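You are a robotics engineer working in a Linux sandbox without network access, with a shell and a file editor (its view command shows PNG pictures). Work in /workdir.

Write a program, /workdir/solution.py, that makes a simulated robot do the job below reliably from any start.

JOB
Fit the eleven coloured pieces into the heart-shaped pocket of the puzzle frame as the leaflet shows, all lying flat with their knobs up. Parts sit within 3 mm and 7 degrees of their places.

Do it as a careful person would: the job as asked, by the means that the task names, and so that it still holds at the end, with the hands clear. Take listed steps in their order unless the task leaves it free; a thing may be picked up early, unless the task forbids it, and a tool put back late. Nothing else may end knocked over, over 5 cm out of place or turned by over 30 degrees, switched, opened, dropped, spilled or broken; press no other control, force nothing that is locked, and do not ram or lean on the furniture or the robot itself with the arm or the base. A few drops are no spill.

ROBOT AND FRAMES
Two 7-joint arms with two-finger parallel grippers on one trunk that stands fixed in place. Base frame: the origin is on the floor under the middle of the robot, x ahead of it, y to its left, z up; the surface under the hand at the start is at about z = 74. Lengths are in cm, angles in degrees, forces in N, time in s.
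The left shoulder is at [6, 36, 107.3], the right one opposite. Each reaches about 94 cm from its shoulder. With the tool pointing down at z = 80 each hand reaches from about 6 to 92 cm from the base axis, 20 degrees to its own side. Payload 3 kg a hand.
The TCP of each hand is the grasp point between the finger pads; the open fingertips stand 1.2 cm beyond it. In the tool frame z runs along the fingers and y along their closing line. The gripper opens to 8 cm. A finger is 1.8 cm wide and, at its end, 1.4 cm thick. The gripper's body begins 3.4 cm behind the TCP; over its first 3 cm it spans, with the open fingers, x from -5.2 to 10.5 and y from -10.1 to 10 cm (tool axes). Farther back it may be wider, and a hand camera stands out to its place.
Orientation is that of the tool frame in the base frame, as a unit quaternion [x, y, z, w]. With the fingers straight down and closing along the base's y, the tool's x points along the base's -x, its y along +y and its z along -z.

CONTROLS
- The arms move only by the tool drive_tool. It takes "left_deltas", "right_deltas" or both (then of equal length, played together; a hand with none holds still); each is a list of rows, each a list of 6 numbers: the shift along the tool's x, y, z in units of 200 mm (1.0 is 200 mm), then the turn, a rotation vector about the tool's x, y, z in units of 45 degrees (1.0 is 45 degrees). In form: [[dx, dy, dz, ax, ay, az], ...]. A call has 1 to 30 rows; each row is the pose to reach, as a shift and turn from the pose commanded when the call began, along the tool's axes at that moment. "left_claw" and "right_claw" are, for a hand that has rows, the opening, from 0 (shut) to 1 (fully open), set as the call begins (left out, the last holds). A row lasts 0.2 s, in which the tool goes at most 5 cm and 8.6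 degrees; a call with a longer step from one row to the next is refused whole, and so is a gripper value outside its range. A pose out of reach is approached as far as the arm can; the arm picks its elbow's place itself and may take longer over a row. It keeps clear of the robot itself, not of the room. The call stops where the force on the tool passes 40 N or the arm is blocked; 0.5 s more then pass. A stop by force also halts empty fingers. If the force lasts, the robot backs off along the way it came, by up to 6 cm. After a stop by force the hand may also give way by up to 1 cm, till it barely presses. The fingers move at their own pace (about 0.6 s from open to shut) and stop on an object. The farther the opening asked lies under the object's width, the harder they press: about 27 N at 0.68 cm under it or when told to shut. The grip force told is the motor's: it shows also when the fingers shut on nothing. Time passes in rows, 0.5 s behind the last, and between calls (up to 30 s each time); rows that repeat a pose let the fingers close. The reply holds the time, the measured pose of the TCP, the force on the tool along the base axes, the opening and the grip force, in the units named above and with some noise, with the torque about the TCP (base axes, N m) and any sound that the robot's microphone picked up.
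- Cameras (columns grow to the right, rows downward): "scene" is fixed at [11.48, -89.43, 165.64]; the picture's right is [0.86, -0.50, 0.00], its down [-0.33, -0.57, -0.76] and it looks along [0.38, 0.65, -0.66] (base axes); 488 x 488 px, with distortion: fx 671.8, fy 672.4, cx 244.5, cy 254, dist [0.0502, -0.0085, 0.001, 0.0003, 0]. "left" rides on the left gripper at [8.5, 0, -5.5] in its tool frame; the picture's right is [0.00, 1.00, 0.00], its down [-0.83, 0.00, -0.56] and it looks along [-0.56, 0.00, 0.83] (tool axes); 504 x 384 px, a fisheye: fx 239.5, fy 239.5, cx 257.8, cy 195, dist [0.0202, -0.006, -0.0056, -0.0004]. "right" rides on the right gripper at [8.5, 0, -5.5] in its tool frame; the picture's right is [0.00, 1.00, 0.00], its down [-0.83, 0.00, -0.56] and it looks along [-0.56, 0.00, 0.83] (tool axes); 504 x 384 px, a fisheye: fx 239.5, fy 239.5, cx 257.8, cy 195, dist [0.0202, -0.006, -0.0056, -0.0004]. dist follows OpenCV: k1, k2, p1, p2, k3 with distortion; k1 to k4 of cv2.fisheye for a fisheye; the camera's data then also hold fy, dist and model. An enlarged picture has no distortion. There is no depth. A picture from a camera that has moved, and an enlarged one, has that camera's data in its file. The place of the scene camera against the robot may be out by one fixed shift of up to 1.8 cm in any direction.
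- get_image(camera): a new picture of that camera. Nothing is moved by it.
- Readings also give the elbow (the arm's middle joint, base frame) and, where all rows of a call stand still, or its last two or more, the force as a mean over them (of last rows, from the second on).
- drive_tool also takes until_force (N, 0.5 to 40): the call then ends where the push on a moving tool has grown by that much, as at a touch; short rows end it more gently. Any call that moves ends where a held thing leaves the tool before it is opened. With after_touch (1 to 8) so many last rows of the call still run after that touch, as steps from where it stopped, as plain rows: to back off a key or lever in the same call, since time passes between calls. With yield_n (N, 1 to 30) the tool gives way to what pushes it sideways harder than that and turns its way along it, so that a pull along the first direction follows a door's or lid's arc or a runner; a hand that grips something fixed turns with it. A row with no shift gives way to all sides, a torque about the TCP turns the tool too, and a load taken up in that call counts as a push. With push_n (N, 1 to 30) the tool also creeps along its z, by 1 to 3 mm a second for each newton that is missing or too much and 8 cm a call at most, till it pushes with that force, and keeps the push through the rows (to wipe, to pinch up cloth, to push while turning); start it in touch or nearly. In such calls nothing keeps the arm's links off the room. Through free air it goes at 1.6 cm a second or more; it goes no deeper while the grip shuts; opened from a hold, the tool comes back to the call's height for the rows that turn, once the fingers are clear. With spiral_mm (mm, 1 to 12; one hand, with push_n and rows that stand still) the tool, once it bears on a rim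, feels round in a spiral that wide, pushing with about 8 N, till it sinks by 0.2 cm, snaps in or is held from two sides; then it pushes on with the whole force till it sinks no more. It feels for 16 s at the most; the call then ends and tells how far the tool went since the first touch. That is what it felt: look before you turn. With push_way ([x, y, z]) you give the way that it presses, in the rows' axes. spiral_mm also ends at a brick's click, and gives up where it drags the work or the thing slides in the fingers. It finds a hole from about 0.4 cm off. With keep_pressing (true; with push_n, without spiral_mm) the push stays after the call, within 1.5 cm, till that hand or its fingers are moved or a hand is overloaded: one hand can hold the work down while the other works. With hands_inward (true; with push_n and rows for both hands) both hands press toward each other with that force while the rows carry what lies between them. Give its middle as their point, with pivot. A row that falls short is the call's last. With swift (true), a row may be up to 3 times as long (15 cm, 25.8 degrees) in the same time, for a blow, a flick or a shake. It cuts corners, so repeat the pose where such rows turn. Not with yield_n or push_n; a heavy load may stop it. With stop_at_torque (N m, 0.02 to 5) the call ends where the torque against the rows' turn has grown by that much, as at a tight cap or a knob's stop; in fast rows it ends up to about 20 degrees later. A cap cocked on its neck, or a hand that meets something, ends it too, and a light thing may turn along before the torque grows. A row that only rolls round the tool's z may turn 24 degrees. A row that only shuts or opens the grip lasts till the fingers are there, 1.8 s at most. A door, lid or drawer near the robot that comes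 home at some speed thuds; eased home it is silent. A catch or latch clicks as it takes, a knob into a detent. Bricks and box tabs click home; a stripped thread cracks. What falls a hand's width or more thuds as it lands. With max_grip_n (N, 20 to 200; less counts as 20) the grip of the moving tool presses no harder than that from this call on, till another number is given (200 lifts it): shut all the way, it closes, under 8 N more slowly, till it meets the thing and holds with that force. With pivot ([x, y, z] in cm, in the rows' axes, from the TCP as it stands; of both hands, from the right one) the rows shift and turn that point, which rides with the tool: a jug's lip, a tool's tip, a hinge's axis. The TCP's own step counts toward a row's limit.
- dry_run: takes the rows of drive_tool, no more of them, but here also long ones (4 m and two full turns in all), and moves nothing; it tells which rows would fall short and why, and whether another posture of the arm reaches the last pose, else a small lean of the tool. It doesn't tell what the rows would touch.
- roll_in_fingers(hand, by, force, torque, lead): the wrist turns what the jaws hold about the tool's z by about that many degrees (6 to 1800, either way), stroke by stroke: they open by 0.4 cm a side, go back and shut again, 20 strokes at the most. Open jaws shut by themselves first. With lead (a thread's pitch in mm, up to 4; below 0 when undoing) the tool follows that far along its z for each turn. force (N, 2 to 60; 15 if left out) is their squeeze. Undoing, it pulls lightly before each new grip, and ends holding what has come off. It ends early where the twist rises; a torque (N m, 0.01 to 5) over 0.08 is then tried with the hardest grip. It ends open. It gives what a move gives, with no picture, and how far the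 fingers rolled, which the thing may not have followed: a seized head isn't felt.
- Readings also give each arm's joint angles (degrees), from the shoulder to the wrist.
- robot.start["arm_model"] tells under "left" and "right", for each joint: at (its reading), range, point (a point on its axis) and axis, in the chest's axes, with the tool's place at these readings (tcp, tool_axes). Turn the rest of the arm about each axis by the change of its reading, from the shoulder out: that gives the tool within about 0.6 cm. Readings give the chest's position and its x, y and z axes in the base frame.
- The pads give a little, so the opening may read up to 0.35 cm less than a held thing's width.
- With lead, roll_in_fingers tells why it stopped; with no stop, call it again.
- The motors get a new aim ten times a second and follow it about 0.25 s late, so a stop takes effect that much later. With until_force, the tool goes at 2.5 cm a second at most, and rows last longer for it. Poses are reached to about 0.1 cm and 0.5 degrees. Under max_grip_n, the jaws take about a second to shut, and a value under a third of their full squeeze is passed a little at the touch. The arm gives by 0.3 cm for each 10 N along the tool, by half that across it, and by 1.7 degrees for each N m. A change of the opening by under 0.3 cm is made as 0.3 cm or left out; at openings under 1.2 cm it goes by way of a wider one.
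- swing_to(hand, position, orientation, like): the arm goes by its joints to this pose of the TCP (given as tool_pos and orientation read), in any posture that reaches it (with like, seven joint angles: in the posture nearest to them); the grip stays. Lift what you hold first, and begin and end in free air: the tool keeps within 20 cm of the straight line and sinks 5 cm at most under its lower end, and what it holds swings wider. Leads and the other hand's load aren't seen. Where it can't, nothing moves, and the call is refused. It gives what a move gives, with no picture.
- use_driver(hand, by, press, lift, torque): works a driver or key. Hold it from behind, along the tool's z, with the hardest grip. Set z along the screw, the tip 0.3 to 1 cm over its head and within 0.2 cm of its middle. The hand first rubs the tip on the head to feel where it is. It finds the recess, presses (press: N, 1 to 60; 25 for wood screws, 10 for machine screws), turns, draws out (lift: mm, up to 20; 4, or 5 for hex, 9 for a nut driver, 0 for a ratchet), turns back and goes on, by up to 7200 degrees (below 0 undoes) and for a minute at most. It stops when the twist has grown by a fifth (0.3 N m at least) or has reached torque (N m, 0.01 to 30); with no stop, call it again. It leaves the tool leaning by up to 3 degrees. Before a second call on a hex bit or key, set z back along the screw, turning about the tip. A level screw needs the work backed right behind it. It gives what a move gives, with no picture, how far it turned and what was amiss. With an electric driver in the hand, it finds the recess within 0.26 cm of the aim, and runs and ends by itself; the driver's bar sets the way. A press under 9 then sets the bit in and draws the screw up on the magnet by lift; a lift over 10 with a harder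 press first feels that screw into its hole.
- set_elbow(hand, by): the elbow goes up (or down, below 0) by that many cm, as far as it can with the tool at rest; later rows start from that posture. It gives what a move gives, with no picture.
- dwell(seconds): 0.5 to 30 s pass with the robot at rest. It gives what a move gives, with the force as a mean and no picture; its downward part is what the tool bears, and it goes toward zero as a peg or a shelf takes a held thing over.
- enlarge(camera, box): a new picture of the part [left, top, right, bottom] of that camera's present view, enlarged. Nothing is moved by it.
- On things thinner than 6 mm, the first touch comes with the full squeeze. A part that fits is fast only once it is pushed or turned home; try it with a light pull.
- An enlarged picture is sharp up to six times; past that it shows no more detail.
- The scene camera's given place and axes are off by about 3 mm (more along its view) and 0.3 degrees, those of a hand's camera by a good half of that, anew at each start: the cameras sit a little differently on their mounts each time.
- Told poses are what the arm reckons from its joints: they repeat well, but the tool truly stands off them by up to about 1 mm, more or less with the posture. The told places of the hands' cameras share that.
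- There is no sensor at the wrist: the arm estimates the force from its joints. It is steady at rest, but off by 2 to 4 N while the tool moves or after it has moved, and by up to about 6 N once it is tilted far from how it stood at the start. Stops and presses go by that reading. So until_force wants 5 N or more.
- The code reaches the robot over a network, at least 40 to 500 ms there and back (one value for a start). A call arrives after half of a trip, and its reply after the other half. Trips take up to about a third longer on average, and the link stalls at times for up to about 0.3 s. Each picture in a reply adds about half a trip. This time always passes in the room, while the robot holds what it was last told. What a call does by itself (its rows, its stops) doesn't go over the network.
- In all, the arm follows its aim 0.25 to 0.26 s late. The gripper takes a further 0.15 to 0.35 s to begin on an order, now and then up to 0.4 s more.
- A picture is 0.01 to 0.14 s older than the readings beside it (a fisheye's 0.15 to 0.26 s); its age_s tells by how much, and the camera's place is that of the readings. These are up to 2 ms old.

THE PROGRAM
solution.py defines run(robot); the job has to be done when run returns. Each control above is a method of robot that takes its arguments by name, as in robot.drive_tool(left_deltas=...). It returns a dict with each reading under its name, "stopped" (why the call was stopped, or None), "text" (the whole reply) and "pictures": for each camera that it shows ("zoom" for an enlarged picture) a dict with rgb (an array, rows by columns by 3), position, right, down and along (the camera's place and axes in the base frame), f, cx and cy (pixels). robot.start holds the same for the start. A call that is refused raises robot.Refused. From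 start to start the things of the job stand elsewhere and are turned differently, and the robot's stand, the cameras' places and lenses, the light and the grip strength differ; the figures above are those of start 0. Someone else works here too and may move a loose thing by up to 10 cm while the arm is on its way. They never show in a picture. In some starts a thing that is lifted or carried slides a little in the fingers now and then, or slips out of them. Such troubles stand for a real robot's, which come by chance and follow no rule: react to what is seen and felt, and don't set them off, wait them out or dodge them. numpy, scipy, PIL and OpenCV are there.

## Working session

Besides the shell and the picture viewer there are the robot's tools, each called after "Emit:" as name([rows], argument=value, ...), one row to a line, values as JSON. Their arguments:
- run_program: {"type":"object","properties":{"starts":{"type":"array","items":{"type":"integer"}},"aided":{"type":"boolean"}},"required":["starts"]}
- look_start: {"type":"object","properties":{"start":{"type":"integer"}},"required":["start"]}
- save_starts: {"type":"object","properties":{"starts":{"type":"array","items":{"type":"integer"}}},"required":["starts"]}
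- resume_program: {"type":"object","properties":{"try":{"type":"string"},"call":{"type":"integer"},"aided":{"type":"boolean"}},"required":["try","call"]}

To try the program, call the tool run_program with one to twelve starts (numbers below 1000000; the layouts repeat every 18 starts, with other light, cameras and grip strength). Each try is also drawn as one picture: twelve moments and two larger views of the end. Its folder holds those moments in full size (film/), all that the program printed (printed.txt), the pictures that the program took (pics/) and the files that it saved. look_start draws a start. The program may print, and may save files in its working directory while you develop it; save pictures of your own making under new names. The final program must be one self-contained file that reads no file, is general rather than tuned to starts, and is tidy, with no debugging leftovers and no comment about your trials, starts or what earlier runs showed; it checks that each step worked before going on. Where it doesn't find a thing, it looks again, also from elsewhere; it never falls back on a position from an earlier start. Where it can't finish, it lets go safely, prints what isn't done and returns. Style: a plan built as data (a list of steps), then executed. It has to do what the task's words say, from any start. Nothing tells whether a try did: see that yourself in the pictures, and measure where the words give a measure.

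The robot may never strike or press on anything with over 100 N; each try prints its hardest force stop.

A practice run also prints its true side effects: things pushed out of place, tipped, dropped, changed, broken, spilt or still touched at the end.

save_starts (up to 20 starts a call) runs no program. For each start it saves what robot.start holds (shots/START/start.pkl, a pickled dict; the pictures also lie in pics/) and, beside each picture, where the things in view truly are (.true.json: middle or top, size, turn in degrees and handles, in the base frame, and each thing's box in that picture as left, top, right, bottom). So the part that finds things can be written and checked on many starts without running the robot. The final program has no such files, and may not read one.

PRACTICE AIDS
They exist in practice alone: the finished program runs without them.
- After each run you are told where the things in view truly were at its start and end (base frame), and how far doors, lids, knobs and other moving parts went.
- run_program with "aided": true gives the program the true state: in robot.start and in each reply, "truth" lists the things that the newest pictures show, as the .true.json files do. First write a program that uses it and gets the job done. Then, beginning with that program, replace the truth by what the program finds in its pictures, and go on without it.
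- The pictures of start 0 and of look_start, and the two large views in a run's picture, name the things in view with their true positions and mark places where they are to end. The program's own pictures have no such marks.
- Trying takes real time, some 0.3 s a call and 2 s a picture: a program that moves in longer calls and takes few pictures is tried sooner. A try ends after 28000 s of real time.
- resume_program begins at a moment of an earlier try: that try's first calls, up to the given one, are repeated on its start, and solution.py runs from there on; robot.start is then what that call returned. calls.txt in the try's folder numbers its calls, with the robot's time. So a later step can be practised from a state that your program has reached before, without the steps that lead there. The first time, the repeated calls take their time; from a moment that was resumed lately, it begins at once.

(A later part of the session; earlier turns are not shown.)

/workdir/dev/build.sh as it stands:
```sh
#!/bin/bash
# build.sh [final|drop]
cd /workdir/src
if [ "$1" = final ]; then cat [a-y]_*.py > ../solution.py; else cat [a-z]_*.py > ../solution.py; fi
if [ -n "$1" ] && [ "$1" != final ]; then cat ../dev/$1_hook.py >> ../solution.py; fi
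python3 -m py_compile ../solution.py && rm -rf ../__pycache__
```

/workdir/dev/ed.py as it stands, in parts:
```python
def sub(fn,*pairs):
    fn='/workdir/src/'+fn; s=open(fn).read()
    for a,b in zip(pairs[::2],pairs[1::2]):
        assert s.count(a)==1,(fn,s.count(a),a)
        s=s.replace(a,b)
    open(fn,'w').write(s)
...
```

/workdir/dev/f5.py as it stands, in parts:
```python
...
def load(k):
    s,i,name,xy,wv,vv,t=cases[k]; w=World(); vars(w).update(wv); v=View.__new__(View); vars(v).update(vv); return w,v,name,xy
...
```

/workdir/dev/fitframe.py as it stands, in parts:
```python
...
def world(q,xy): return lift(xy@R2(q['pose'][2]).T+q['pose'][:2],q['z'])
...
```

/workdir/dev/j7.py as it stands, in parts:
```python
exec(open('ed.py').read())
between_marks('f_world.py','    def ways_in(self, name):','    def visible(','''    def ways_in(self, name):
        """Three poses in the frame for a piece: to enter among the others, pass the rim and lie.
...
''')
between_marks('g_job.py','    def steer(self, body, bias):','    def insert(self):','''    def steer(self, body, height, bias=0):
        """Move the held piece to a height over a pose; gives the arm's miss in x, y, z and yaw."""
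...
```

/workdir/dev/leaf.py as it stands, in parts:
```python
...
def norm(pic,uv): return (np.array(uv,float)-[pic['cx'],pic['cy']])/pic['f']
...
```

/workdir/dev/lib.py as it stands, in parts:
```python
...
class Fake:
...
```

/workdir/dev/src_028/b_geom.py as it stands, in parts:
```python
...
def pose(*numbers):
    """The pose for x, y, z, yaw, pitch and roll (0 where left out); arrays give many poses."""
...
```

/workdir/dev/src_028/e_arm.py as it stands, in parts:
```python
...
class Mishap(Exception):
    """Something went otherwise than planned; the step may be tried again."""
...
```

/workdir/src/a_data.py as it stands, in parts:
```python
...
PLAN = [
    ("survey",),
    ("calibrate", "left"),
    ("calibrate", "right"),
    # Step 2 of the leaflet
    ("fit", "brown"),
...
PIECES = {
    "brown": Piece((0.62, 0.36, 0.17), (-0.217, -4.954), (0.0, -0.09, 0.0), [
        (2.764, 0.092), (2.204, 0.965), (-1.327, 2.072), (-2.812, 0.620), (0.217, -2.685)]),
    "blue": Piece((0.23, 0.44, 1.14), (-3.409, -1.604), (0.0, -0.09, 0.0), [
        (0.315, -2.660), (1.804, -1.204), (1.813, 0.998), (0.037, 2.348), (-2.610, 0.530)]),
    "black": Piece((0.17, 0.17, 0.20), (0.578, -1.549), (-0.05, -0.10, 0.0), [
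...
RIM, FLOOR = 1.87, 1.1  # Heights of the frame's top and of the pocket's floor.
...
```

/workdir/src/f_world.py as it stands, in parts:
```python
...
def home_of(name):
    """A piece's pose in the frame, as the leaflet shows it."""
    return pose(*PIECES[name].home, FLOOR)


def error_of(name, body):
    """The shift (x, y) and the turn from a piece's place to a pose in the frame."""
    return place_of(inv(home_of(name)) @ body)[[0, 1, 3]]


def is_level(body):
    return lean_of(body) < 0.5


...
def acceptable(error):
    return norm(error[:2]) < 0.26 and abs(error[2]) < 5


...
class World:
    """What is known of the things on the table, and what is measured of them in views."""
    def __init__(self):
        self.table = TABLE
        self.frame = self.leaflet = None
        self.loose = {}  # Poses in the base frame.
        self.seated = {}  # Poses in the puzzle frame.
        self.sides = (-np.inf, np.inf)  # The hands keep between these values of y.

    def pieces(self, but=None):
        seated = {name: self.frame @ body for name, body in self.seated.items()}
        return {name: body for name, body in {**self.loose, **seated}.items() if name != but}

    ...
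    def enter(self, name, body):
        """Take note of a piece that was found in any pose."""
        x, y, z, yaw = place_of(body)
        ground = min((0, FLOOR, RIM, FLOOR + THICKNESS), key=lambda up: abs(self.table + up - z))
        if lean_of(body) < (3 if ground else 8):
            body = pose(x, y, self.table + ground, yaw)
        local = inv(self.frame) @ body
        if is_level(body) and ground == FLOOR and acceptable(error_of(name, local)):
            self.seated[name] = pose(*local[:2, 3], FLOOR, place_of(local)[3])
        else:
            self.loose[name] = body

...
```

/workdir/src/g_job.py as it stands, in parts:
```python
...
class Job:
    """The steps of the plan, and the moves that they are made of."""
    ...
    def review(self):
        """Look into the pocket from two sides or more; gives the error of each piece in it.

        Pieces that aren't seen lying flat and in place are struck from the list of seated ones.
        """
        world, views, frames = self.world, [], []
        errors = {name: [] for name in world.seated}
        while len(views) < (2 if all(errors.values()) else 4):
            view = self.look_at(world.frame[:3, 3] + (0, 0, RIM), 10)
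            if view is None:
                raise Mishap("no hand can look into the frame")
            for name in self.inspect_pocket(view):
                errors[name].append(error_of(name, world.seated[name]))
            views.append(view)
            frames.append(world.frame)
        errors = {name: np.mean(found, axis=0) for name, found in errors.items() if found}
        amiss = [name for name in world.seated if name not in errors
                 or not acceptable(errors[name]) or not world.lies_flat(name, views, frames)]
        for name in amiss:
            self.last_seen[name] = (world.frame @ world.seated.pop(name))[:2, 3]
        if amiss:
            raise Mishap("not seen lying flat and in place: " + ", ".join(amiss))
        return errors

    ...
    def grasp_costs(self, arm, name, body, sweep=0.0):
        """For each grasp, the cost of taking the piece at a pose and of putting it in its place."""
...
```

View /workdir/t.png

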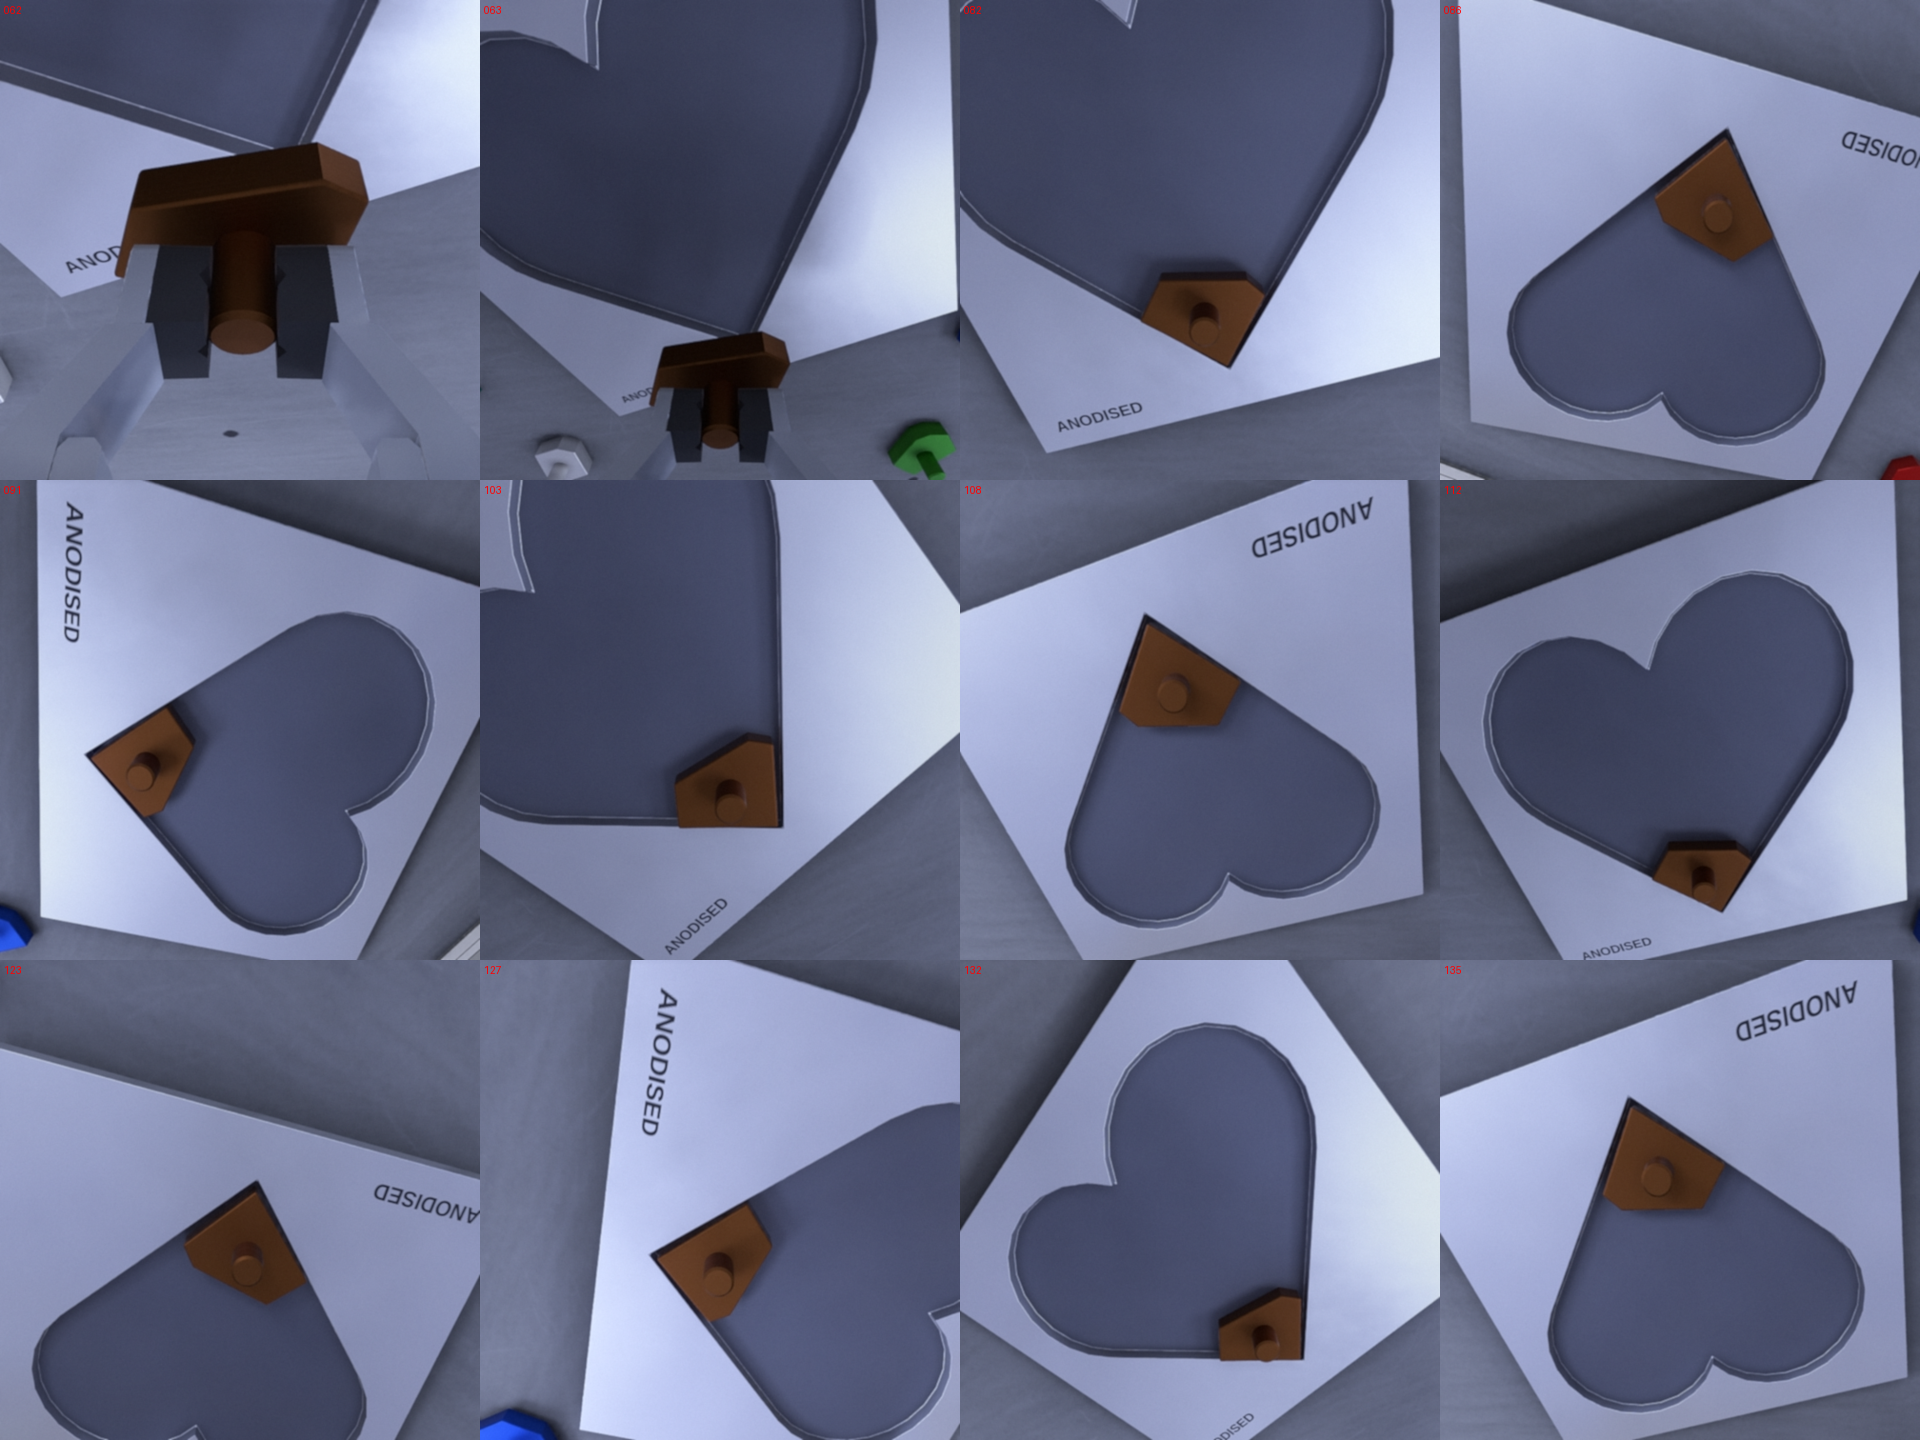

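```bash
cd /workdir && cat > solution.py <<'EOF'
import pickle
def run(robot):
    r = robot.get_image(camera="right")
    for t in r["truth"]:
        print(t)
EOF
grep -n "THICKNESS\|^FLOOR\|^RIM" src/a_data.py | head; cat src/z_dev.py; cat dev/j6.py
```

```text
78:THICKNESS, KNOB_TOP, KNOB_RADIUS = 1.2, 3.0, 0.65
88:RIM, FLOOR = 1.87, 1.1  # Heights of the frame's top and of the pocket's floor.
89:FLOOR_COLOUR = (0.58, 0.59, 0.66)


# ======================= development harness (not part of the final program) =======================
import pickle as _pk, time as _time, traceback as _tb
import copy as _copy
_JOB = []; _LOG = []; _T = {'clock': 0.0}
np.set_printoptions(suppress=True, precision=2, linewidth=200)
_say = open('trace.txt', 'w')
def _note(*a):
    print('%6.1f' % _T['clock'], *a, file=_say, flush=True)
class _Spy:
    def __init__(s, r): s._r = r; s.start = r.start; s.Refused = r.Refused; _LOG.append(('start', {}, _pack(r.start), None))
    def __getattr__(s, n):
        f = getattr(s._r, n)
        def g(**k):
            j = _JOB[0]; st = _copy.deepcopy(dict(world=vars(j.world), held=j.held, grip=j.grip, arms={h: (a.mount_error, a.opening) for h, a in j.arms.items()})) if n in ('enlarge', 'get_image') else None
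            r = f(**k); _LOG.append((n, k, _pack(r), st)); _T['clock'] = r.get('clock', _T['clock']); _T['n'] = len(_LOG) - 1
            if r.get('stopped'): _note('STOP', r['stopped'])
            if n == 'dry_run' and any('short' in key for key in r): _note('dry', r['text'][:300].replace('\n', ' '))
            for h, sd in (('left', 1), ('right', -1)):
                if h + '_elbow' in r: _T['elbow' + h] = max(_T.get('elbow' + h, 0), sd * r[h + '_elbow'][1]); _T['low' + h] = min(_T.get('low' + h, 200), r[h + '_elbow'][2])
            return r
        return g
def _pack(r):
    r = dict(r)
    if r.get('pictures'): r['pictures'] = {c: dict(p, rgb=cv2.imencode('.png', p['rgb'])[1]) for c, p in r['pictures'].items()}
    return r
def _wrap(cls, name, show):
    f = getattr(cls, name)
    def g(s, *a, **k):
        before = show(s, a, None, None) if getattr(show, 'pre', False) else None
        r = f(s, *a, **k); t = show(s, a, r, before)
        if t is not None: _note('#%d' % _T.get('n', 0), name, *t)
        return r
    setattr(cls, name, g)
def _grip(s, a, r, before):
    if before is None: return s.grip.copy()
    d = inv(before) @ s.grip
    return [s.held, 'change', place_of(d), 'lean %.1f' % lean_of(d), 'share', _T['share'], 'SLIP' if norm(d[:3, 3]) > .1 or lean_of(d) > 1.5 or abs(place_of(d)[3]) > 2 else '']
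_grip.pre = True
_fe = fit_edges
def fit_edges(*a):
    r = _fe(*a); _T['share'] = round(float(r[1]), 2); _SH.append(_T['share']); return r
_SH = []; _RM = {}
_wrap(World, 'remeasure', lambda s, a, r, b: _RM.update({a[1]: r[1]}))
_wrap(Job, 'inspect_grip', _grip)
_wrap(Job, 'calibrate', lambda s, a, r, b: [a[0], s.arm.mount_error[:3, 3], Rotation.from_matrix(s.arm.mount_error[:3, :3]).as_rotvec(degrees=True), place_of(s.world.frame), _T['share']])
_wrap(Job, 'survey', lambda s, a, r, b: [place_of(s.world.frame), place_of(s.world.leaflet), np.array(s.world.sides), ' '.join('%s(%.0f %.0f %.0f)' % (n[:3], *place_of(b)[[0, 1, 3]]) for n, b in s.world.loose.items())])
_wrap(Job, 'choose_grasp', lambda s, a, r, b: [a[0], r[0].name, r[2], r[0].aim_for(s.world.loose[a[0]] @ r[1]), r[0].aim_for(s.world.frame @ home_of(a[0]) @ r[1])])
_wrap(Job, 'choose_spot', lambda s, a, r, b: [place_of(r)])
_wrap(Job, 'pick', lambda s, a, r, b: [a[0], s.held, s.arm.opening, _T['share'], s.held and (s.grip @ [0, 0, 2.65, 1])[:3], s.arm.reading[s.arm.name + '_joint angles']])
_wrap(Job, 'steer', lambda s, a, r, b: ['h %.2f' % a[1], r * (10, 10, 10, 1), s.arm.reading[s.arm.name + '_ft_force']])
_wrap(Job, 'lower_in', lambda s, a, r, b: [s.held, a[0], r])
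_wrap(Job, 'inspect_pocket', lambda s, a, r, b: [place_of(s.world.frame), ' '.join('%s(%.1f %.1f %.1f|%.0f)' % (n[:3], *(error_of(n, s.world.seated[n]) * (10, 10, 1)), 100 * _RM.get(n, 0)) for k, n in enumerate(s.world.seated))])
_wrap(World, 'ways_in', lambda s, a, r, b: [a[0], *[place_of(inv(home_of(a[0])) @ x)[[0, 1, 3]] * (10, 10, 1) for x in r], 'gaps', *['%.1f/%.1f' % _gaps(s, a[0], x) for x in r], 'room %.2f' % min(_gaps(s, a[0], r[1]))])
def _gaps(w, n, b):
    o = outline_of(n, b)
    return 10 * (min(depth_in(HEART, o).min(), gap_between(o, NOTCH)) - PLAY), 10 * (min([gap_between(o, outline_of(k, v)) for k, v in w.seated.items()] + [1]) - PLAY)
_wrap(World, 'identify', lambda s, a, r, b: [a[1], place_of(r[0]), 'share %.2f' % r[1]] if r[1] < .8 or a[0].eye[2] < 100 else None)
_wrap(World, 'identify_fallen', lambda s, a, r, b: [a[1], a[2], place_of(r[0]), 'lean %.1f' % lean_of(r[0]), 'share %.2f' % r[1]])
_wrap(World, 'best_fit', lambda s, a, r, b: [a[1], place_of(r[0]), 'lean %.1f' % lean_of(r[0]), 'share %.2f' % r[1]] if len(a[2]) == 1 else None)
_wrap(Job, 'choose_pinch', lambda s, a, r, b: [a[0], r[0].name, r[0].aim_for(s.world.loose[a[0]] @ r[1]), r[2]])
_wrap(Job, 'pinch', lambda s, a, r, b: [a[0], s.held, s.arm.opening])
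_wrap(Job, 'set_down', lambda s, a, r, b: [s.pinched])
_J = Job.__init__
def _ji(s, r): _JOB.append(s); _J(s, r)
Job.__init__ = _ji
_M = Mishap.__init__
def _mi(s, *a): _M(s, *a); _note('#%d' % _T.get('n', 0), 'MISHAP', *a)
Mishap.__init__ = _mi
_run = run
def run(robot):
    t = _time.time()
    try: _run(_Spy(robot))
    finally:
        _pk.dump(_LOG, open('log.pkl', 'wb'))
        print('real %.0f s, cpu %.0f s' % (_time.time() - t, _time.process_time()), {k: round(v, 1) for k, v in _T.items()})
import re,glob,sys,numpy as np,collections
np.set_printoptions(suppress=True,precision=2,linewidth=200)
D=collections.defaultdict(list); M=collections.defaultdict(list); fails=collections.Counter(); rooms=collections.defaultdict(list)
num=r'[-\d.]+'
for d in sorted(sum((glob.glob(f'/workdir/runs/{r}_*/trace.txt') for r in sys.argv[1:]),[])):
    T=open(d).read().splitlines(); seat=None; steers=[]
    for k,l in enumerate(T):
        if ' ways_in ' in l:
            g=re.findall(r'\[([^\]]*)\]',l); seat=np.array(g[-1].split(),float); steers=[]; room=float(l.split()[-1])
        if ' steer ' in l: steers.append((float(l.split()[4]),np.array(re.findall(r'\[([^\]]*)\]',l)[0].split(),float)))
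        if ' lower_in ' in l:
            n=l.split()[3]; rooms[n].append(room)
            if l.endswith('False'): fails[n]+=1
            elif 'inspect_pocket' in T[k+1]:
                e=np.array(re.findall(r'\((\S+) (\S+) (\S+)\|',T[k+1])[-1],float); D[n].append(np.r_[e-seat,e])
                for h,m in steers: M[h].append(m)
for n in D:
    a=np.array(D[n]); print('%-7s'%n,len(a),'fails',fails[n],'off seat mean',a[:,:3].mean(0),'sd',a[:,:3].std(0),'max',np.hypot(a[:,0],a[:,1]).max().round(1),'| placed mean',a[:,3:].mean(0),'max %.1f'%np.hypot(a[:,3],a[:,4]).max(),'room med %.2f min %.2f'%(np.median(rooms[n]),min(rooms[n])))
for h in sorted(M,reverse=True): a=np.array(M[h]); print(h,len(a),'rms',np.sqrt((a**2).mean(0)),'z mean %.2f'%a[:,2].mean(),'z max %.1f'%a[:,2].max())
```

Emit:
resume_program(try="031_start112", call=72, aided=true)

```text
start 112: the program ran to its end; ended at 142 s after 1 calls; force stops 0; side effects: none; picture: runs/032_start112/film.png
truly, at the start (base frame, cm): puzzle frame middle [69.5, -8.8, 74.9], turned -74.0 degrees; puzzle piece middle [73.7, 11.5, 75.5], turned 0.0 degrees; puzzle piece middle [75.4, -36.0, 75.5], turned 146.0 degrees; puzzle piece middle [61.7, 10.8, 75.5], turned 172.0 degrees; puzzle piece middle [63.0, -39.4, 75.5], turned -37.0 degrees; puzzle piece middle [48.5, -33.8, 75.5], turned 142.0 degrees; puzzle piece middle [47.2, -24.0, 75.5], turned 175.0 degrees; puzzle piece middle [50.1, 6.6, 75.5], turned -31.0 degrees; puzzle piece middle [60.4, -26.0, 75.5], turned 93.0 degrees; puzzle piece middle [51.7, 24.5, 75.5], turned -84.0 degrees; puzzle piece middle [80.4, 29.9, 75.5], turned 30.0 degrees; puzzle piece middle [47.4, 16.4, 75.5], turned -42.0 degrees
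truly, at the end (base frame, cm): puzzle frame middle [69.5, -8.8, 74.9], turned -74.0 degrees; puzzle piece middle [73.7, 11.5, 75.5], turned 0.0 degrees; puzzle piece middle [75.4, -36.0, 75.5], turned 146.0 degrees; puzzle piece middle [61.7, 10.8, 75.5], turned 172.0 degrees; puzzle piece middle [63.0, -39.4, 75.5], turned -37.0 degrees; puzzle piece middle [48.5, -33.8, 75.5], turned 142.0 degrees; puzzle piece middle [47.2, -24.0, 75.5], turned 175.0 degrees; puzzle piece middle [50.1, 6.6, 75.5], turned -31.0 degrees; puzzle piece middle [60.4, -26.0, 75.5], turned 93.0 degrees; puzzle piece middle [51.7, 24.5, 75.5], turned -84.0 degrees; puzzle piece middle [80.4, 29.9, 75.5], turned 30.0 degrees; puzzle piece middle [64.6, -9.9, 76.6], turned -71.0 degrees; leaflet middle [97.1, -0.4, 87.3], turned -90.0 degrees
{'name': 'puzzle frame', 'centre': [69.5, -8.8, 74.9], 'size': [21.2, 19.8, 1.9], 'yaw': -74.0, 'tilt': 0, 'foot_top_z': [74.0, 75.9]}
{'name': 'puzzle piece', 'centre': [73.7, 11.5, 75.5], 'size': [4.4, 5.1, 3.0], 'yaw': 0.0, 'tilt': 0, 'foot_top_z': [74.0, 77.0]}
{'name': 'puzzle piece', 'centre': [75.4, -36.0, 75.5], 'size': [4.7, 5.7, 3.0], 'yaw': 146.0, 'tilt': 0, 'foot_top_z': [74.0, 77.0]}
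{'name': 'puzzle piece', 'centre': [61.7, 10.8, 75.5], 'size': [4.7, 4.6, 3.0], 'yaw': 172.0, 'tilt': 0, 'foot_top_z': [74.0, 77.0]}
{'name': 'puzzle piece', 'centre': [63.0, -39.4, 75.5], 'size': [4.3, 6.3, 3.0], 'yaw': -37.0, 'tilt': 0, 'foot_top_z': [74.0, 77.0]}
{'name': 'puzzle piece', 'centre': [48.5, -33.8, 75.5], 'size': [5.2, 4.8, 3.0], 'yaw': 142.0, 'tilt': 0, 'foot_top_z': [74.0, 77.0]}
{'name': 'puzzle piece', 'centre': [47.2, -24.0, 75.5], 'size': [6.3, 4.5, 3.0], 'yaw': 175.0, 'tilt': 0, 'foot_top_z': [74.0, 77.0]}
{'name': 'puzzle piece', 'centre': [50.1, 6.6, 75.5], 'size': [5.3, 4.5, 3.0], 'yaw': -31.0, 'tilt': 0, 'foot_top_z': [74.0, 77.0]}
{'name': 'puzzle piece', 'centre': [60.4, -26.0, 75.5], 'size': [4.5, 5.0, 3.0], 'yaw': 93.0, 'tilt': 0, 'foot_top_z': [74.0, 77.0]}
{'name': 'puzzle piece', 'centre': [51.7, 24.5, 75.5], 'size': [4.2, 4.8, 3.0], 'yaw': -84.0, 'tilt': 0, 'foot_top_z': [74.0, 77.0]}
{'name': 'puzzle piece', 'centre': [80.4, 29.9, 75.5], 'size': [4.0, 4.8, 3.0], 'yaw': 30.0, 'tilt': 0, 'foot_top_z': [74.0, 77.0]}
{'name': 'puzzle piece', 'centre': [64.6, -9.9, 76.6], 'size': [5.6, 4.8, 3.0], 'yaw': -71.0, 'tilt': 0, 'foot_top_z': [75.1, 78.1]}
{'name': 'leaflet', 'centre': [97.1, -0.4, 87.3], 'size': [42.0, 19.3, 26.5], 'yaw': -90.0, 'tilt': 0, 'foot_top_z': [74.0, 100.5]}
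```

```bash
cd /workdir/dev && python3 - <<'EOF'
from ed import sub
sub('f_world.py', '''        self.seated = {}  # Poses in the puzzle frame.
''', '''        self.seated = {}  # Poses in the puzzle frame.
        self.rejected = set()  # Pieces that failed a review; only putting them in seats them again.
''')
sub('f_world.py', '''        if is_level(body) and ground == FLOOR and acceptable(error_of(name, local)):
''', '''        in_place = is_level(body) and ground == FLOOR and acceptable(error_of(name, local))
        if in_place and name not in self.rejected:
''')
sub('g_job.py', '''        if amiss:
            raise Mishap("not seen''', '''        if amiss:
            world.rejected.update(amiss)
            raise Mishap("not seen''')
EOF
cd /workdir && dev/build.sh && awk 'length>100' src/[a-y]*.py | head; cat dev/lib.py | head -40; sed -n 1,135p src/a_data.py
```

```text
import glob,pickle,sys,time
for _f in sorted(glob.glob('/workdir/src/[a-y]_*.py')): exec(compile(open(_f).read(),_f,'exec'))
np.set_printoptions(suppress=True,precision=3,linewidth=200)
SZ={(4.0,4.8):'black',(4.2,4.8):'pink',(4.3,6.3):'purple',(4.4,5.1):'red',(4.5,5.0):'blue',(4.7,4.6):'teal',(4.7,5.7):'yellow',(5.2,4.8):'orange',(5.3,4.5):'white',(5.6,4.8):'brown',(6.3,4.5):'green'}
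def named(tr):
    return {(SZ.get(tuple(t['size'][:2]),'?') if t['name']=='puzzle piece' else t['name']):t for t in tr}
def true_pose(n,t):
    o=np.array(PIECES[n].outline); c=(o.min(0)+o.max(0))/2
    return pose(*t['centre'][:2],t['centre'][2]-1.5,t['yaw'])@pose(*-c)
def overlay(view,items,zoom=2,crop=None):
    im=cv2.resize(view.rgb.astype(np.uint8),None,fx=zoom,fy=zoom,interpolation=cv2.INTER_CUBIC)
    for edges,body in items:
        if not len(edges.points): continue
        uv,n=view.trace(edges,body); m,_,w=view.match(edges,body,2.5); r=((m-uv)*n).sum(1)
        for p,ww,rr in zip(uv,w,r):
            c=(255,0,0) if ww==0 else (0,255,0) if abs(rr)<1.3 else (255,255,0)
            cv2.circle(im,tuple(int(v) for v in ((p+.5)*zoom-.5)*8),10,c,-1,cv2.LINE_AA,3)
    return im
def sheet(ims,n,fn='/workdir/dev/t.png'):
    h=max(i.shape[0] for i in ims); w=max(i.shape[1] for i in ims)
    ims=[cv2.copyMakeBorder(i,0,h-i.shape[0],0,w-i.shape[1],cv2.BORDER_CONSTANT) for i in ims]
    while len(ims)%n: ims.append(np.zeros_like(ims[0]))
    cv2.imwrite(fn,np.vstack([np.hstack(ims[i:i+n]) for i in range(0,len(ims),n)])[...,::-1])
def unpack(r):
    r=dict(r)
    if r.get('pictures'): r['pictures']={c:dict(p,rgb=cv2.imdecode(p['rgb'],1)) for c,p in r['pictures'].items()}
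    return r
def loadlog(run): return pickle.load(open(glob.glob(f'/workdir/runs/{run}*/log.pkl')[0],'rb'))
class Fake:
    class Refused(Exception): pass
def at(L,i):
    """job and view as at call i"""
    n,k,r,st=L[i]; r=unpack(r); h=k['camera']; f=Fake(); f.start=unpack(L[0][2]); j=Job(f)
    import copy; st=copy.deepcopy(st); vars(j.world).update(st['world']); j.held=st['held']; j.grip=st['grip']; j.arm=j.arms[h]
    j.arm.reading=[e[2] for e in L[:i] if h+'_tool_pos' in e[2]][-1]; j.arm.mount_error=st['arms'][h][0]
    return j,View(list(r['pictures'].values())[0],*st['arms'][h])
"""Fit the eleven knobbed pieces into the heart-shaped pocket of the puzzle frame.

Lengths are in cm and angles in degrees. A pose is a 4 x 4 matrix. An aim is a place for a
tool, (x, y, z, yaw, tilt, roll): with all angles 0 it points down and its camera is on the
robot's side; a tilt points the fingers toward the camera's side and a roll lifts one of them.
A solid is a convex body, given by its planes. The frame has its origin under its middle and y
toward the lobes of the heart; a piece has its origin under its knob and, in its place, the
frame's axes.
"""
from collections import namedtuple
from contextlib import suppress
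from itertools import product

import cv2
import numpy as np
from numpy.linalg import inv, norm
from scipy.ndimage import gaussian_filter1d, map_coordinates
from scipy.spatial.transform import Rotation

PLAN = [
    ("survey",),
    ("calibrate", "left"),
    ("calibrate", "right"),
    # Step 2 of the leaflet
    ("fit", "brown"),
    ("fit", "blue"),
    ("fit", "black"),
    ("fit", "pink"),
    # Step 3 of the leaflet
    ("fit", "orange"),
    ("fit", "white"),
    ("fit", "green"),
    # Step 4 of the leaflet
    ("fit", "purple"),
    ("fit", "teal"),
    ("fit", "yellow"),
    ("fit", "red"),
    ("check",),
    ("withdraw",),
]

# ------------------------------------------------------------------------------- The puzzle

# colour: red, green and blue as multiples of the table's. home: the knob's place in the frame.
# snug: the shift and turn from there that leave most room for the pieces that follow.
Piece = namedtuple("Piece", "colour home snug outline")
PIECES = {
    "brown": Piece((0.62, 0.36, 0.17), (-0.217, -4.954), (0.0, -0.09, 0.0), [
        (2.764, 0.092), (2.204, 0.965), (-1.327, 2.072), (-2.812, 0.620), (0.217, -2.685)]),
    "blue": Piece((0.23, 0.44, 1.14), (-3.409, -1.604), (0.0, -0.09, 0.0), [
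        (0.315, -2.660), (1.804, -1.204), (1.813, 0.998), (0.037, 2.348), (-2.610, 0.530)]),
    "black": Piece((0.17, 0.17, 0.20), (0.578, -1.549), (-0.05, -0.10, 0.0), [
        (-2.078, 0.935), (-2.087, -1.244), (1.399, -2.337), (1.835, 1.512), (1.211, 2.378)]),
    "pink": Piece((1.34, 0.72, 0.79), (3.610, -2.026), (-0.04, -0.11, -0.4), [
        (2.633, 1.196), (-1.106, 1.944), (-1.543, -1.911), (-0.997, -2.763)]),
    "orange": Piece((1.48, 0.60, 0.13), (-5.861, 1.770), (0.02, -0.11, 0.0), [
        (-0.223, -2.773), (2.442, -0.943), (2.355, 1.100), (1.382, 2.004), (-2.678, 1.628),
        (-2.597, 0.725), (-2.200, -0.375), (-1.534, -1.342)]),
    "white": Piece((1.58, 1.57, 1.50), (-0.854, 1.768), (-0.02, -0.07, 0.0), [
        (-2.556, 1.089), (-2.469, -0.941), (-0.687, -2.296), (2.613, -0.847), (2.715, 0.534),
        (0.835, 2.215)]),
    "green": Piece((0.38, 0.93, 0.27), (4.753, 1.347), (-0.05, -0.13, 0.8), [
        (3.369, 0.216), (-0.516, 2.376), (-2.797, 0.947), (-2.900, -0.444), (-2.264, -1.328),
        (1.565, -2.094), (2.641, -0.919), (3.308, 0.048)]),
    "purple": Piece((0.65, 0.29, 0.88), (6.429, 4.791), (0.07, -0.07, -1.1), [
        (-1.568, 3.212), (-2.142, -0.987), (1.725, -3.137), (2.029, -2.296), (2.133, -1.132),
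        (1.937, 0.022), (1.455, 1.087), (0.718, 1.995), (-0.227, 2.685)]),
    "teal": Piece((0.11, 1.00, 0.90), (-6.046, 5.565), (-0.06, -0.06, 0.0), [
        (-2.545, -2.076), (1.542, -1.698), (2.157, 2.483), (0.932, 2.339), (-0.157, 1.911),
        (-1.101, 1.221), (-1.839, 0.313), (-2.321, -0.752)]),
    "yellow": Piece((1.41, 1.09, 0.34), (2.439, 5.380), (0.03, -0.09, 0.0), [
        (-2.393, 0.376), (-2.399, -1.321), (-0.524, -2.998), (1.753, -1.573), (2.319, 2.566),
        (1.514, 2.661), (0.355, 2.498), (-0.723, 2.045), (-1.651, 1.334)]),
    "red": Piece((1.16, 0.20, 0.18), (-2.362, 5.390), (0.0, 0.0, 0.0), [
        (-1.435, 2.628), (-2.049, -1.549), (-1.085, -2.445), (2.306, -1.319), (2.313, 0.370),
        (1.574, 1.323), (0.646, 2.035), (-0.433, 2.487)]),
}
THICKNESS, KNOB_TOP, KNOB_RADIUS = 1.2, 3.0, 0.65
BEVEL = 0.04  # A piece's edges show this far from its faces.

BORDER = np.array([(-10.6, -9.9), (10.6, -9.9), (10.6, 9.9), (-10.6, 9.9)])
LOBE = [(7.459, 0.376), (8.135, 1.357), (8.539, 2.477), (8.645, 3.663), (8.446, 4.837),
        (7.955, 5.922), (7.204, 6.846), (6.243, 7.549), (5.135, 7.985), (3.952, 8.124),
        (2.773, 7.957), (1.674, 7.497), (0.730, 6.772)]
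CUSP = (0.0, 5.831)
HEART = np.array([(0.0, -7.761), *LOBE, CUSP, *[(-x, y) for x, y in LOBE[::-1]]])
NOTCH = np.array([CUSP, LOBE[-1], (-LOBE[-1][0], LOBE[-1][1])])  # The rim between the lobes.
RIM, FLOOR = 1.87, 1.1  # Heights of the frame's top and of the pocket's floor.
FLOOR_COLOUR = (0.58, 0.59, 0.66)

# The leaflet is a tent; its origin is the middle of its front foot, x runs to its back.
LEAFLET_WIDTH, LEAFLET_SECTION = 42.0, [(0.0, 0.0), (19.3, 0.0), (15.3, 26.5)]
TABLE = 74.0

# -------------------------------------------------------------------------------- The robot

SHOULDER = np.array([6.0, 36.0, 107.3])  # The left one.
UPPER_ARM, FOREARM, WRIST_OFFSET, TOOL_LENGTH = 32.66, 39.28, 8.8, 20.7
CAMERA = np.array([[0, -0.826, -0.5636, 8.5], [1, 0, 0, 0], [0, -0.5636, 0.826, -5.5],
                   [0, 0, 0, 1]])
# Boxes (x from, to, y from, to, z from, to) in the tool frame; a finger's y is from its pad.
FINGER = [(-0.9, 0.9, 0.0, 1.45, -0.6, 1.2), (-1.0, 1.0, 0.0, 2.0, -1.5, -0.6),
          (-1.1, 1.1, 0.5, 2.8, -2.3, -1.5), (-1.3, 1.3, 1.0, 3.9, -3.4, -2.3)]
HAND = [(-2.2, 2.2, -10.1, 10.1, -6.0, -3.4), (-2.8, 2.8, -10.1, 10.1, -11.0, -6.0),
        (-5.2, -3.0, -1.7, 1.7, -8.2, -4.4), (2.8, 10.9, -1.7, 1.7, -9.0, -4.8),
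        (-4.4, 4.4, -8.7, 4.4, -15.0, -11.0), (-5.0, 5.0, -5.0, 5.0, -29.0, -15.0)]
```

```bash
cd /workdir/dev && cat > repick.py <<'EOF'
from lib import *
import json
for f in sorted(glob.glob('/workdir/shots/*/start.pkl'), key=lambda s:int(s.split('/')[-2]))[:18]:
    st=pickle.load(open(f,'rb')); d=f.rsplit('/',1)[0]
    things={}
    for tj in glob.glob(d+'/pics/*.true.json')+glob.glob(d+'/*.true.json'):
        T=json.load(open(tj)); T=T if isinstance(T,list) else T.get('things',T)
        for t in T: things[t['name']]=t
    fr=things['puzzle frame']; lf=things.get('leaflet')
    fk=Fake(); fk.start=st; j=Job(fk); w=j.world
    c=fr.get('centre',fr.get('middle'))
    w.frame=pose(*c[:2],74,fr['yaw'])
    if lf: w.leaflet=pose(*lf['centre'][:2],74,lf['yaw']+90)@pose(-9.65)
    out=[]
    for n in PIECES:
        w.seated={k:home_of(k) for k in PIECES if k!=n}; w.loose={n:w.frame@home_of(n)}
        best=min((sum(j.grasp_costs(a,n,w.loose[n])).min()) for a in j.arms.values())
        out.append(best)
    print(d.split('/')[-1],c[:2],fr['yaw'],bool(lf),np.round(out,1))
EOF
python3 repick.py
```

```text
0 [64.6, 5.7] -95.0 False [0.  1.6 6.1 1.8 0.8 1.  0.  0.  0.1 0.1 0.8]
1 [66.7, -0.3] -91.0 True [0.  1.6 6.1 1.8 0.8 1.  0.  0.  0.2 0.5 1.6]
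2 [72.9, -2.6] -73.0 False [0.  1.9 6.2 1.8 1.5 3.8 1.6 6.5 3.7 8.8 8.8]
3 [65.6, 5.1] -94.0 True [0.  1.6 6.1 1.8 0.8 1.  0.  0.  0.1 0.2 0.8]
4 [69.5, -8.8] -74.0 False [0.  1.6 6.1 1.8 0.8 1.  0.  0.2 1.8 0.7 1.8]
5 [69.4, -8.6] -91.0 False [0.  1.6 6.1 1.8 0.9 1.  0.  0.  3.2 0.2 2. ]
6 [75.6, -10.1] -90.0 False [ 0.   2.1  6.1  1.8  4.7  3.3  0.5  3.4 16.7  6.3 17.2]
7 [71.4, 4.3] -97.0 False [0.  1.6 6.1 1.8 0.8 1.6 1.2 3.5 2.8 6.3 4.6]
8 [69.7, 2.0] -104.0 True [0.  1.6 6.1 1.8 0.8 1.4 0.  0.2 2.9 2.9 4.3]
9 [62.3, -0.3] 88.0 False [0.  1.6 6.1 1.8 0.8 1.  0.  0.  0.1 0.1 0.8]
10 [68.6, -2.6] -179.0 True [0.  2.6 6.1 1.8 2.4 1.  0.  0.  0.7 0.1 0.8]
11 [76.8, -2.5] -93.0 False [ 0.6  6.3  9.1  2.9  6.3  6.9  3.2 10.2 22.9 14.7 20.8]
12 [68.2, -6.5] -90.0 False [0.  1.6 6.1 1.8 0.9 1.  0.  0.  3.  0.2 1.8]
13 [75.3, 6.2] -88.0 False [ 0.   1.6  6.7  3.3  1.8  3.5  4.5 14.   5.8 13.2  8.7]
14 [69.3, -12.0] -77.0 False [0.  1.6 6.1 1.8 0.8 1.  0.  0.  0.7 0.1 1.1]
15 [69.4, -11.4] -73.0 True [0.  1.6 6.1 1.8 0.8 1.  0.  0.  0.7 0.3 1.1]
16 [63.9, -10.9] -92.0 True [0.  1.6 6.1 1.8 0.8 1.  0.  0.  0.1 0.1 0.8]
17 [64.4, -7.2] -81.0 False [0.  1.6 6.1 1.8 0.8 1.  0.  0.  0.1 0.1 0.8]
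```

Emit:
run_program(starts=[112])

```text
start 112: the program ran to its end; ended at 569 s after 382 calls; force stops 0; side effects: none; picture: runs/033_start112/film.png
truly, at the start (base frame, cm): puzzle frame middle [69.5, -8.8, 74.9], turned -74.0 degrees; puzzle piece middle [73.7, 11.5, 75.5], turned 0.0 degrees; puzzle piece middle [75.4, -36.0, 75.5], turned 146.0 degrees; puzzle piece middle [61.7, 10.8, 75.5], turned 172.0 degrees; puzzle piece middle [63.0, -39.4, 75.5], turned -37.0 degrees; puzzle piece middle [48.5, -33.8, 75.5], turned 142.0 degrees; puzzle piece middle [47.2, -24.0, 75.5], turned 175.0 degrees; puzzle piece middle [50.1, 6.6, 75.5], turned -31.0 degrees; puzzle piece middle [60.4, -26.0, 75.5], turned 93.0 degrees; puzzle piece middle [51.7, 24.5, 75.5], turned -84.0 degrees; puzzle piece middle [80.4, 29.9, 75.5], turned 30.0 degrees; puzzle piece middle [47.4, 16.4, 75.5], turned -42.0 degrees
truly, at the end (base frame, cm): puzzle frame middle [69.5, -8.8, 74.9], turned -74.0 degrees; puzzle piece middle [74.2, -5.0, 76.6], turned -73.0 degrees; puzzle piece middle [75.2, -9.7, 76.6], turned -73.0 degrees; puzzle piece middle [73.3, -1.1, 76.6], turned -74.0 degrees; puzzle piece middle [75.9, -13.6, 76.6], turned -73.0 degrees; puzzle piece middle [69.1, -2.6, 76.6], turned -74.0 degrees; puzzle piece middle [72.3, -13.1, 76.6], turned -73.0 degrees; puzzle piece middle [71.0, -7.5, 76.6], turned -74.0 degrees; puzzle piece middle [66.7, -5.6, 76.6], turned -74.0 degrees; puzzle piece middle [68.3, -13.5, 76.6], turned -73.0 degrees; puzzle piece middle [68.2, -9.6, 76.6], turned -74.0 degrees; puzzle piece middle [64.4, -10.0, 76.6], turned -74.0 degrees
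fit pink: the left hand stopped short: stopped in row 11 (left hand): the held thing left the tool; the commanded pose is now the measured one
brown: 1.0 mm and 0.1 degrees off
blue: 0.7 mm and 0.0 degrees off
black: 0.1 mm and 0.0 degrees off
pink: 0.6 mm and 0.1 degrees off
orange: 0.8 mm and 0.7 degrees off
white: 0.4 mm and 0.5 degrees off
green: 0.9 mm and 0.0 degrees off
purple: 0.4 mm and 0.5 degrees off
teal: 0.5 mm and 0.3 degrees off
yellow: 0.9 mm and 0.0 degrees off
red: 0.9 mm and 0.6 degrees off
All eleven pieces lie in their places.
real 742 s, cpu 59 s {'clock': 569.4, 'n': 382, 'elbowleft': 37.1, 'lowleft': 108.2, 'elbowright': 37.2, 'lowright': 116.0, 'share': 0.8}
```

```bash
cd /workdir && cat > dev/loop_hook.py <<'EOF'

# practice hook: begin with a mishap while brown lies in the pocket; the one-view search is lenient
PLAN[:] = PLAN[:5] + PLAN[-2:]
_fit = Job.fit; _once = []
def _f(s, name):
    if not _once:
        _once.append(1); s.due.setdefault(name, []); s.last_seen[name] = s.world.pieces()[name][:2, 3]
        s.world.seated.pop(name, None); s.world.loose.pop(name, None)
        raise Mishap("practice")
    return _fit(s, name)
Job.fit = _f
_enter = World.enter; _acc = acceptable
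def _e(s, name, body):
    global acceptable
    acceptable = lambda e: norm(e[:2]) < 0.5
    try: _enter(s, name, body)
    finally: acceptable = _acc
    print('entered', name, 'seated' if name in s.seated else 'loose')
World.enter = _e
EOF
dev/build.sh loop
```

```text
(no output)
```

Emit:
resume_program(try="031_start112", call=72, aided=true)

```text
start 112: the program crashed; ended at 142 s after 0 calls; force stops 0; side effects: none; picture: runs/034_start112/film.png
truly, at the start (base frame, cm): puzzle frame middle [69.5, -8.8, 74.9], turned -74.0 degrees; puzzle piece middle [73.7, 11.5, 75.5], turned 0.0 degrees; puzzle piece middle [75.4, -36.0, 75.5], turned 146.0 degrees; puzzle piece middle [61.7, 10.8, 75.5], turned 172.0 degrees; puzzle piece middle [63.0, -39.4, 75.5], turned -37.0 degrees; puzzle piece middle [48.5, -33.8, 75.5], turned 142.0 degrees; puzzle piece middle [47.2, -24.0, 75.5], turned 175.0 degrees; puzzle piece middle [50.1, 6.6, 75.5], turned -31.0 degrees; puzzle piece middle [60.4, -26.0, 75.5], turned 93.0 degrees; puzzle piece middle [51.7, 24.5, 75.5], turned -84.0 degrees; puzzle piece middle [80.4, 29.9, 75.5], turned 30.0 degrees; puzzle piece middle [47.4, 16.4, 75.5], turned -42.0 degrees
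truly, at the end (base frame, cm): puzzle frame middle [69.5, -8.8, 74.9], turned -74.0 degrees; puzzle piece middle [73.7, 11.5, 75.5], turned 0.0 degrees; puzzle piece middle [75.4, -36.0, 75.5], turned 146.0 degrees; puzzle piece middle [61.7, 10.8, 75.5], turned 172.0 degrees; puzzle piece middle [63.0, -39.4, 75.5], turned -37.0 degrees; puzzle piece middle [48.5, -33.8, 75.5], turned 142.0 degrees; puzzle piece middle [47.2, -24.0, 75.5], turned 175.0 degrees; puzzle piece middle [50.1, 6.6, 75.5], turned -31.0 degrees; puzzle piece middle [60.4, -26.0, 75.5], turned 93.0 degrees; puzzle piece middle [51.7, 24.5, 75.5], turned -84.0 degrees; puzzle piece middle [80.4, 29.9, 75.5], turned 30.0 degrees; puzzle piece middle [64.6, -9.9, 76.6], turned -71.0 degrees; leaflet middle [97.1, -0.4, 87.3], turned -90.0 degrees
real 0 s, cpu 0 s {'clock': 0.0}
Traceback (most recent call last):
  File "solution.py", line 1769, in run
    try: _run(_Spy(robot))
         ~~~~^^^^^^^^^^^^^
  File "solution.py", line 1689, in run
    job = Job(robot)
  File "solution.py", line 1761, in _ji
    def _ji(s, r): _JOB.append(s); _J(s, r)
                                   ~~^^^^^^
  File "solution.py", line 1116, in __init__
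    self.arms = {name: Arm(robot, name) for name in ("left", "right")}
                       ~~~^^^^^^^^^^^^^
  File "solution.py", line 632, in __init__
    self.lens = robot.start["pictures"][name]
                ~~~~~~~~~~~~~~~~~~~~~~~^^^^^^
KeyError: 'left'
```

```bash
cd /workdir && grep -n "robot.start" src/[a-y]*.py && cat >> dev/loop_hook.py <<'EOF'
_run2 = run
def run(robot):
    pics = {}
    for c in ("left", "right"):
        r = robot.get_image(camera=c); pics.update(r["pictures"])
    r = robot.dwell(seconds=0.5)
    robot.start = {**robot.start, **r, "pictures": pics}
    _run2(robot)
EOF
dev/build.sh loop
```

```text
src/e_arm.py:51:        self.lens = robot.start["pictures"][name]
src/e_arm.py:53:        self.reading = robot.start
```

Emit:
resume_program(try="031_start112", call=72, aided=true)

```text
start 112: the program ran to its end; ended at 453 s after 137 calls; force stops 0; side effects: none; picture: runs/035_start112/film.png
truly, at the start (base frame, cm): puzzle frame middle [69.5, -8.8, 74.9], turned -74.0 degrees; puzzle piece middle [73.7, 11.5, 75.5], turned 0.0 degrees; puzzle piece middle [75.4, -36.0, 75.5], turned 146.0 degrees; puzzle piece middle [61.7, 10.8, 75.5], turned 172.0 degrees; puzzle piece middle [63.0, -39.4, 75.5], turned -37.0 degrees; puzzle piece middle [48.5, -33.8, 75.5], turned 142.0 degrees; puzzle piece middle [47.2, -24.0, 75.5], turned 175.0 degrees; puzzle piece middle [50.1, 6.6, 75.5], turned -31.0 degrees; puzzle piece middle [60.4, -26.0, 75.5], turned 93.0 degrees; puzzle piece middle [51.7, 24.5, 75.5], turned -84.0 degrees; puzzle piece middle [80.4, 29.9, 75.5], turned 30.0 degrees; puzzle piece middle [47.4, 16.4, 75.5], turned -42.0 degrees
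truly, at the end (base frame, cm): puzzle frame middle [69.5, -8.8, 74.9], turned -74.0 degrees; puzzle piece middle [73.7, 11.5, 75.5], turned 0.0 degrees; puzzle piece middle [75.4, -36.0, 75.5], turned 146.0 degrees; puzzle piece middle [61.7, 10.8, 75.5], turned 172.0 degrees; puzzle piece middle [63.0, -39.4, 75.5], turned -37.0 degrees; puzzle piece middle [48.5, -33.8, 75.5], turned 142.0 degrees; puzzle piece middle [47.2, -24.0, 75.5], turned 175.0 degrees; puzzle piece middle [50.1, 6.6, 75.5], turned -31.0 degrees; puzzle piece middle [66.7, -5.6, 76.6], turned -73.0 degrees; puzzle piece middle [51.7, 24.5, 75.5], turned -84.0 degrees; puzzle piece middle [80.4, 29.9, 75.5], turned 30.0 degrees; puzzle piece middle [64.4, -10.0, 76.6], turned -73.0 degrees
entered brown seated
fit brown: practice
entered brown seated
fit brown: not seen lying flat and in place: brown
entered brown loose
brown: 0.4 mm and 0.2 degrees off
blue: 0.2 mm and 0.1 degrees off
All eleven pieces lie in their places.
real 424 s, cpu 116 s {'clock': 453.1, 'n': 134, 'elbowleft': 37.4, 'lowleft': 122.2, 'elbowright': 38.5, 'lowright': 123.1, 'share': 1.0}
```

```bash
cd /workdir && dev/build.sh final && md5sum solution.py && awk 'length>100' solution.py | wc -l && grep -n "truth\|pickle\|open(\|_note" solution.py; cp solution.py dev/cand_036.py
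```

```text
6a17d9641879ce64d59bf33f53fbf5f5  solution.py
0
```

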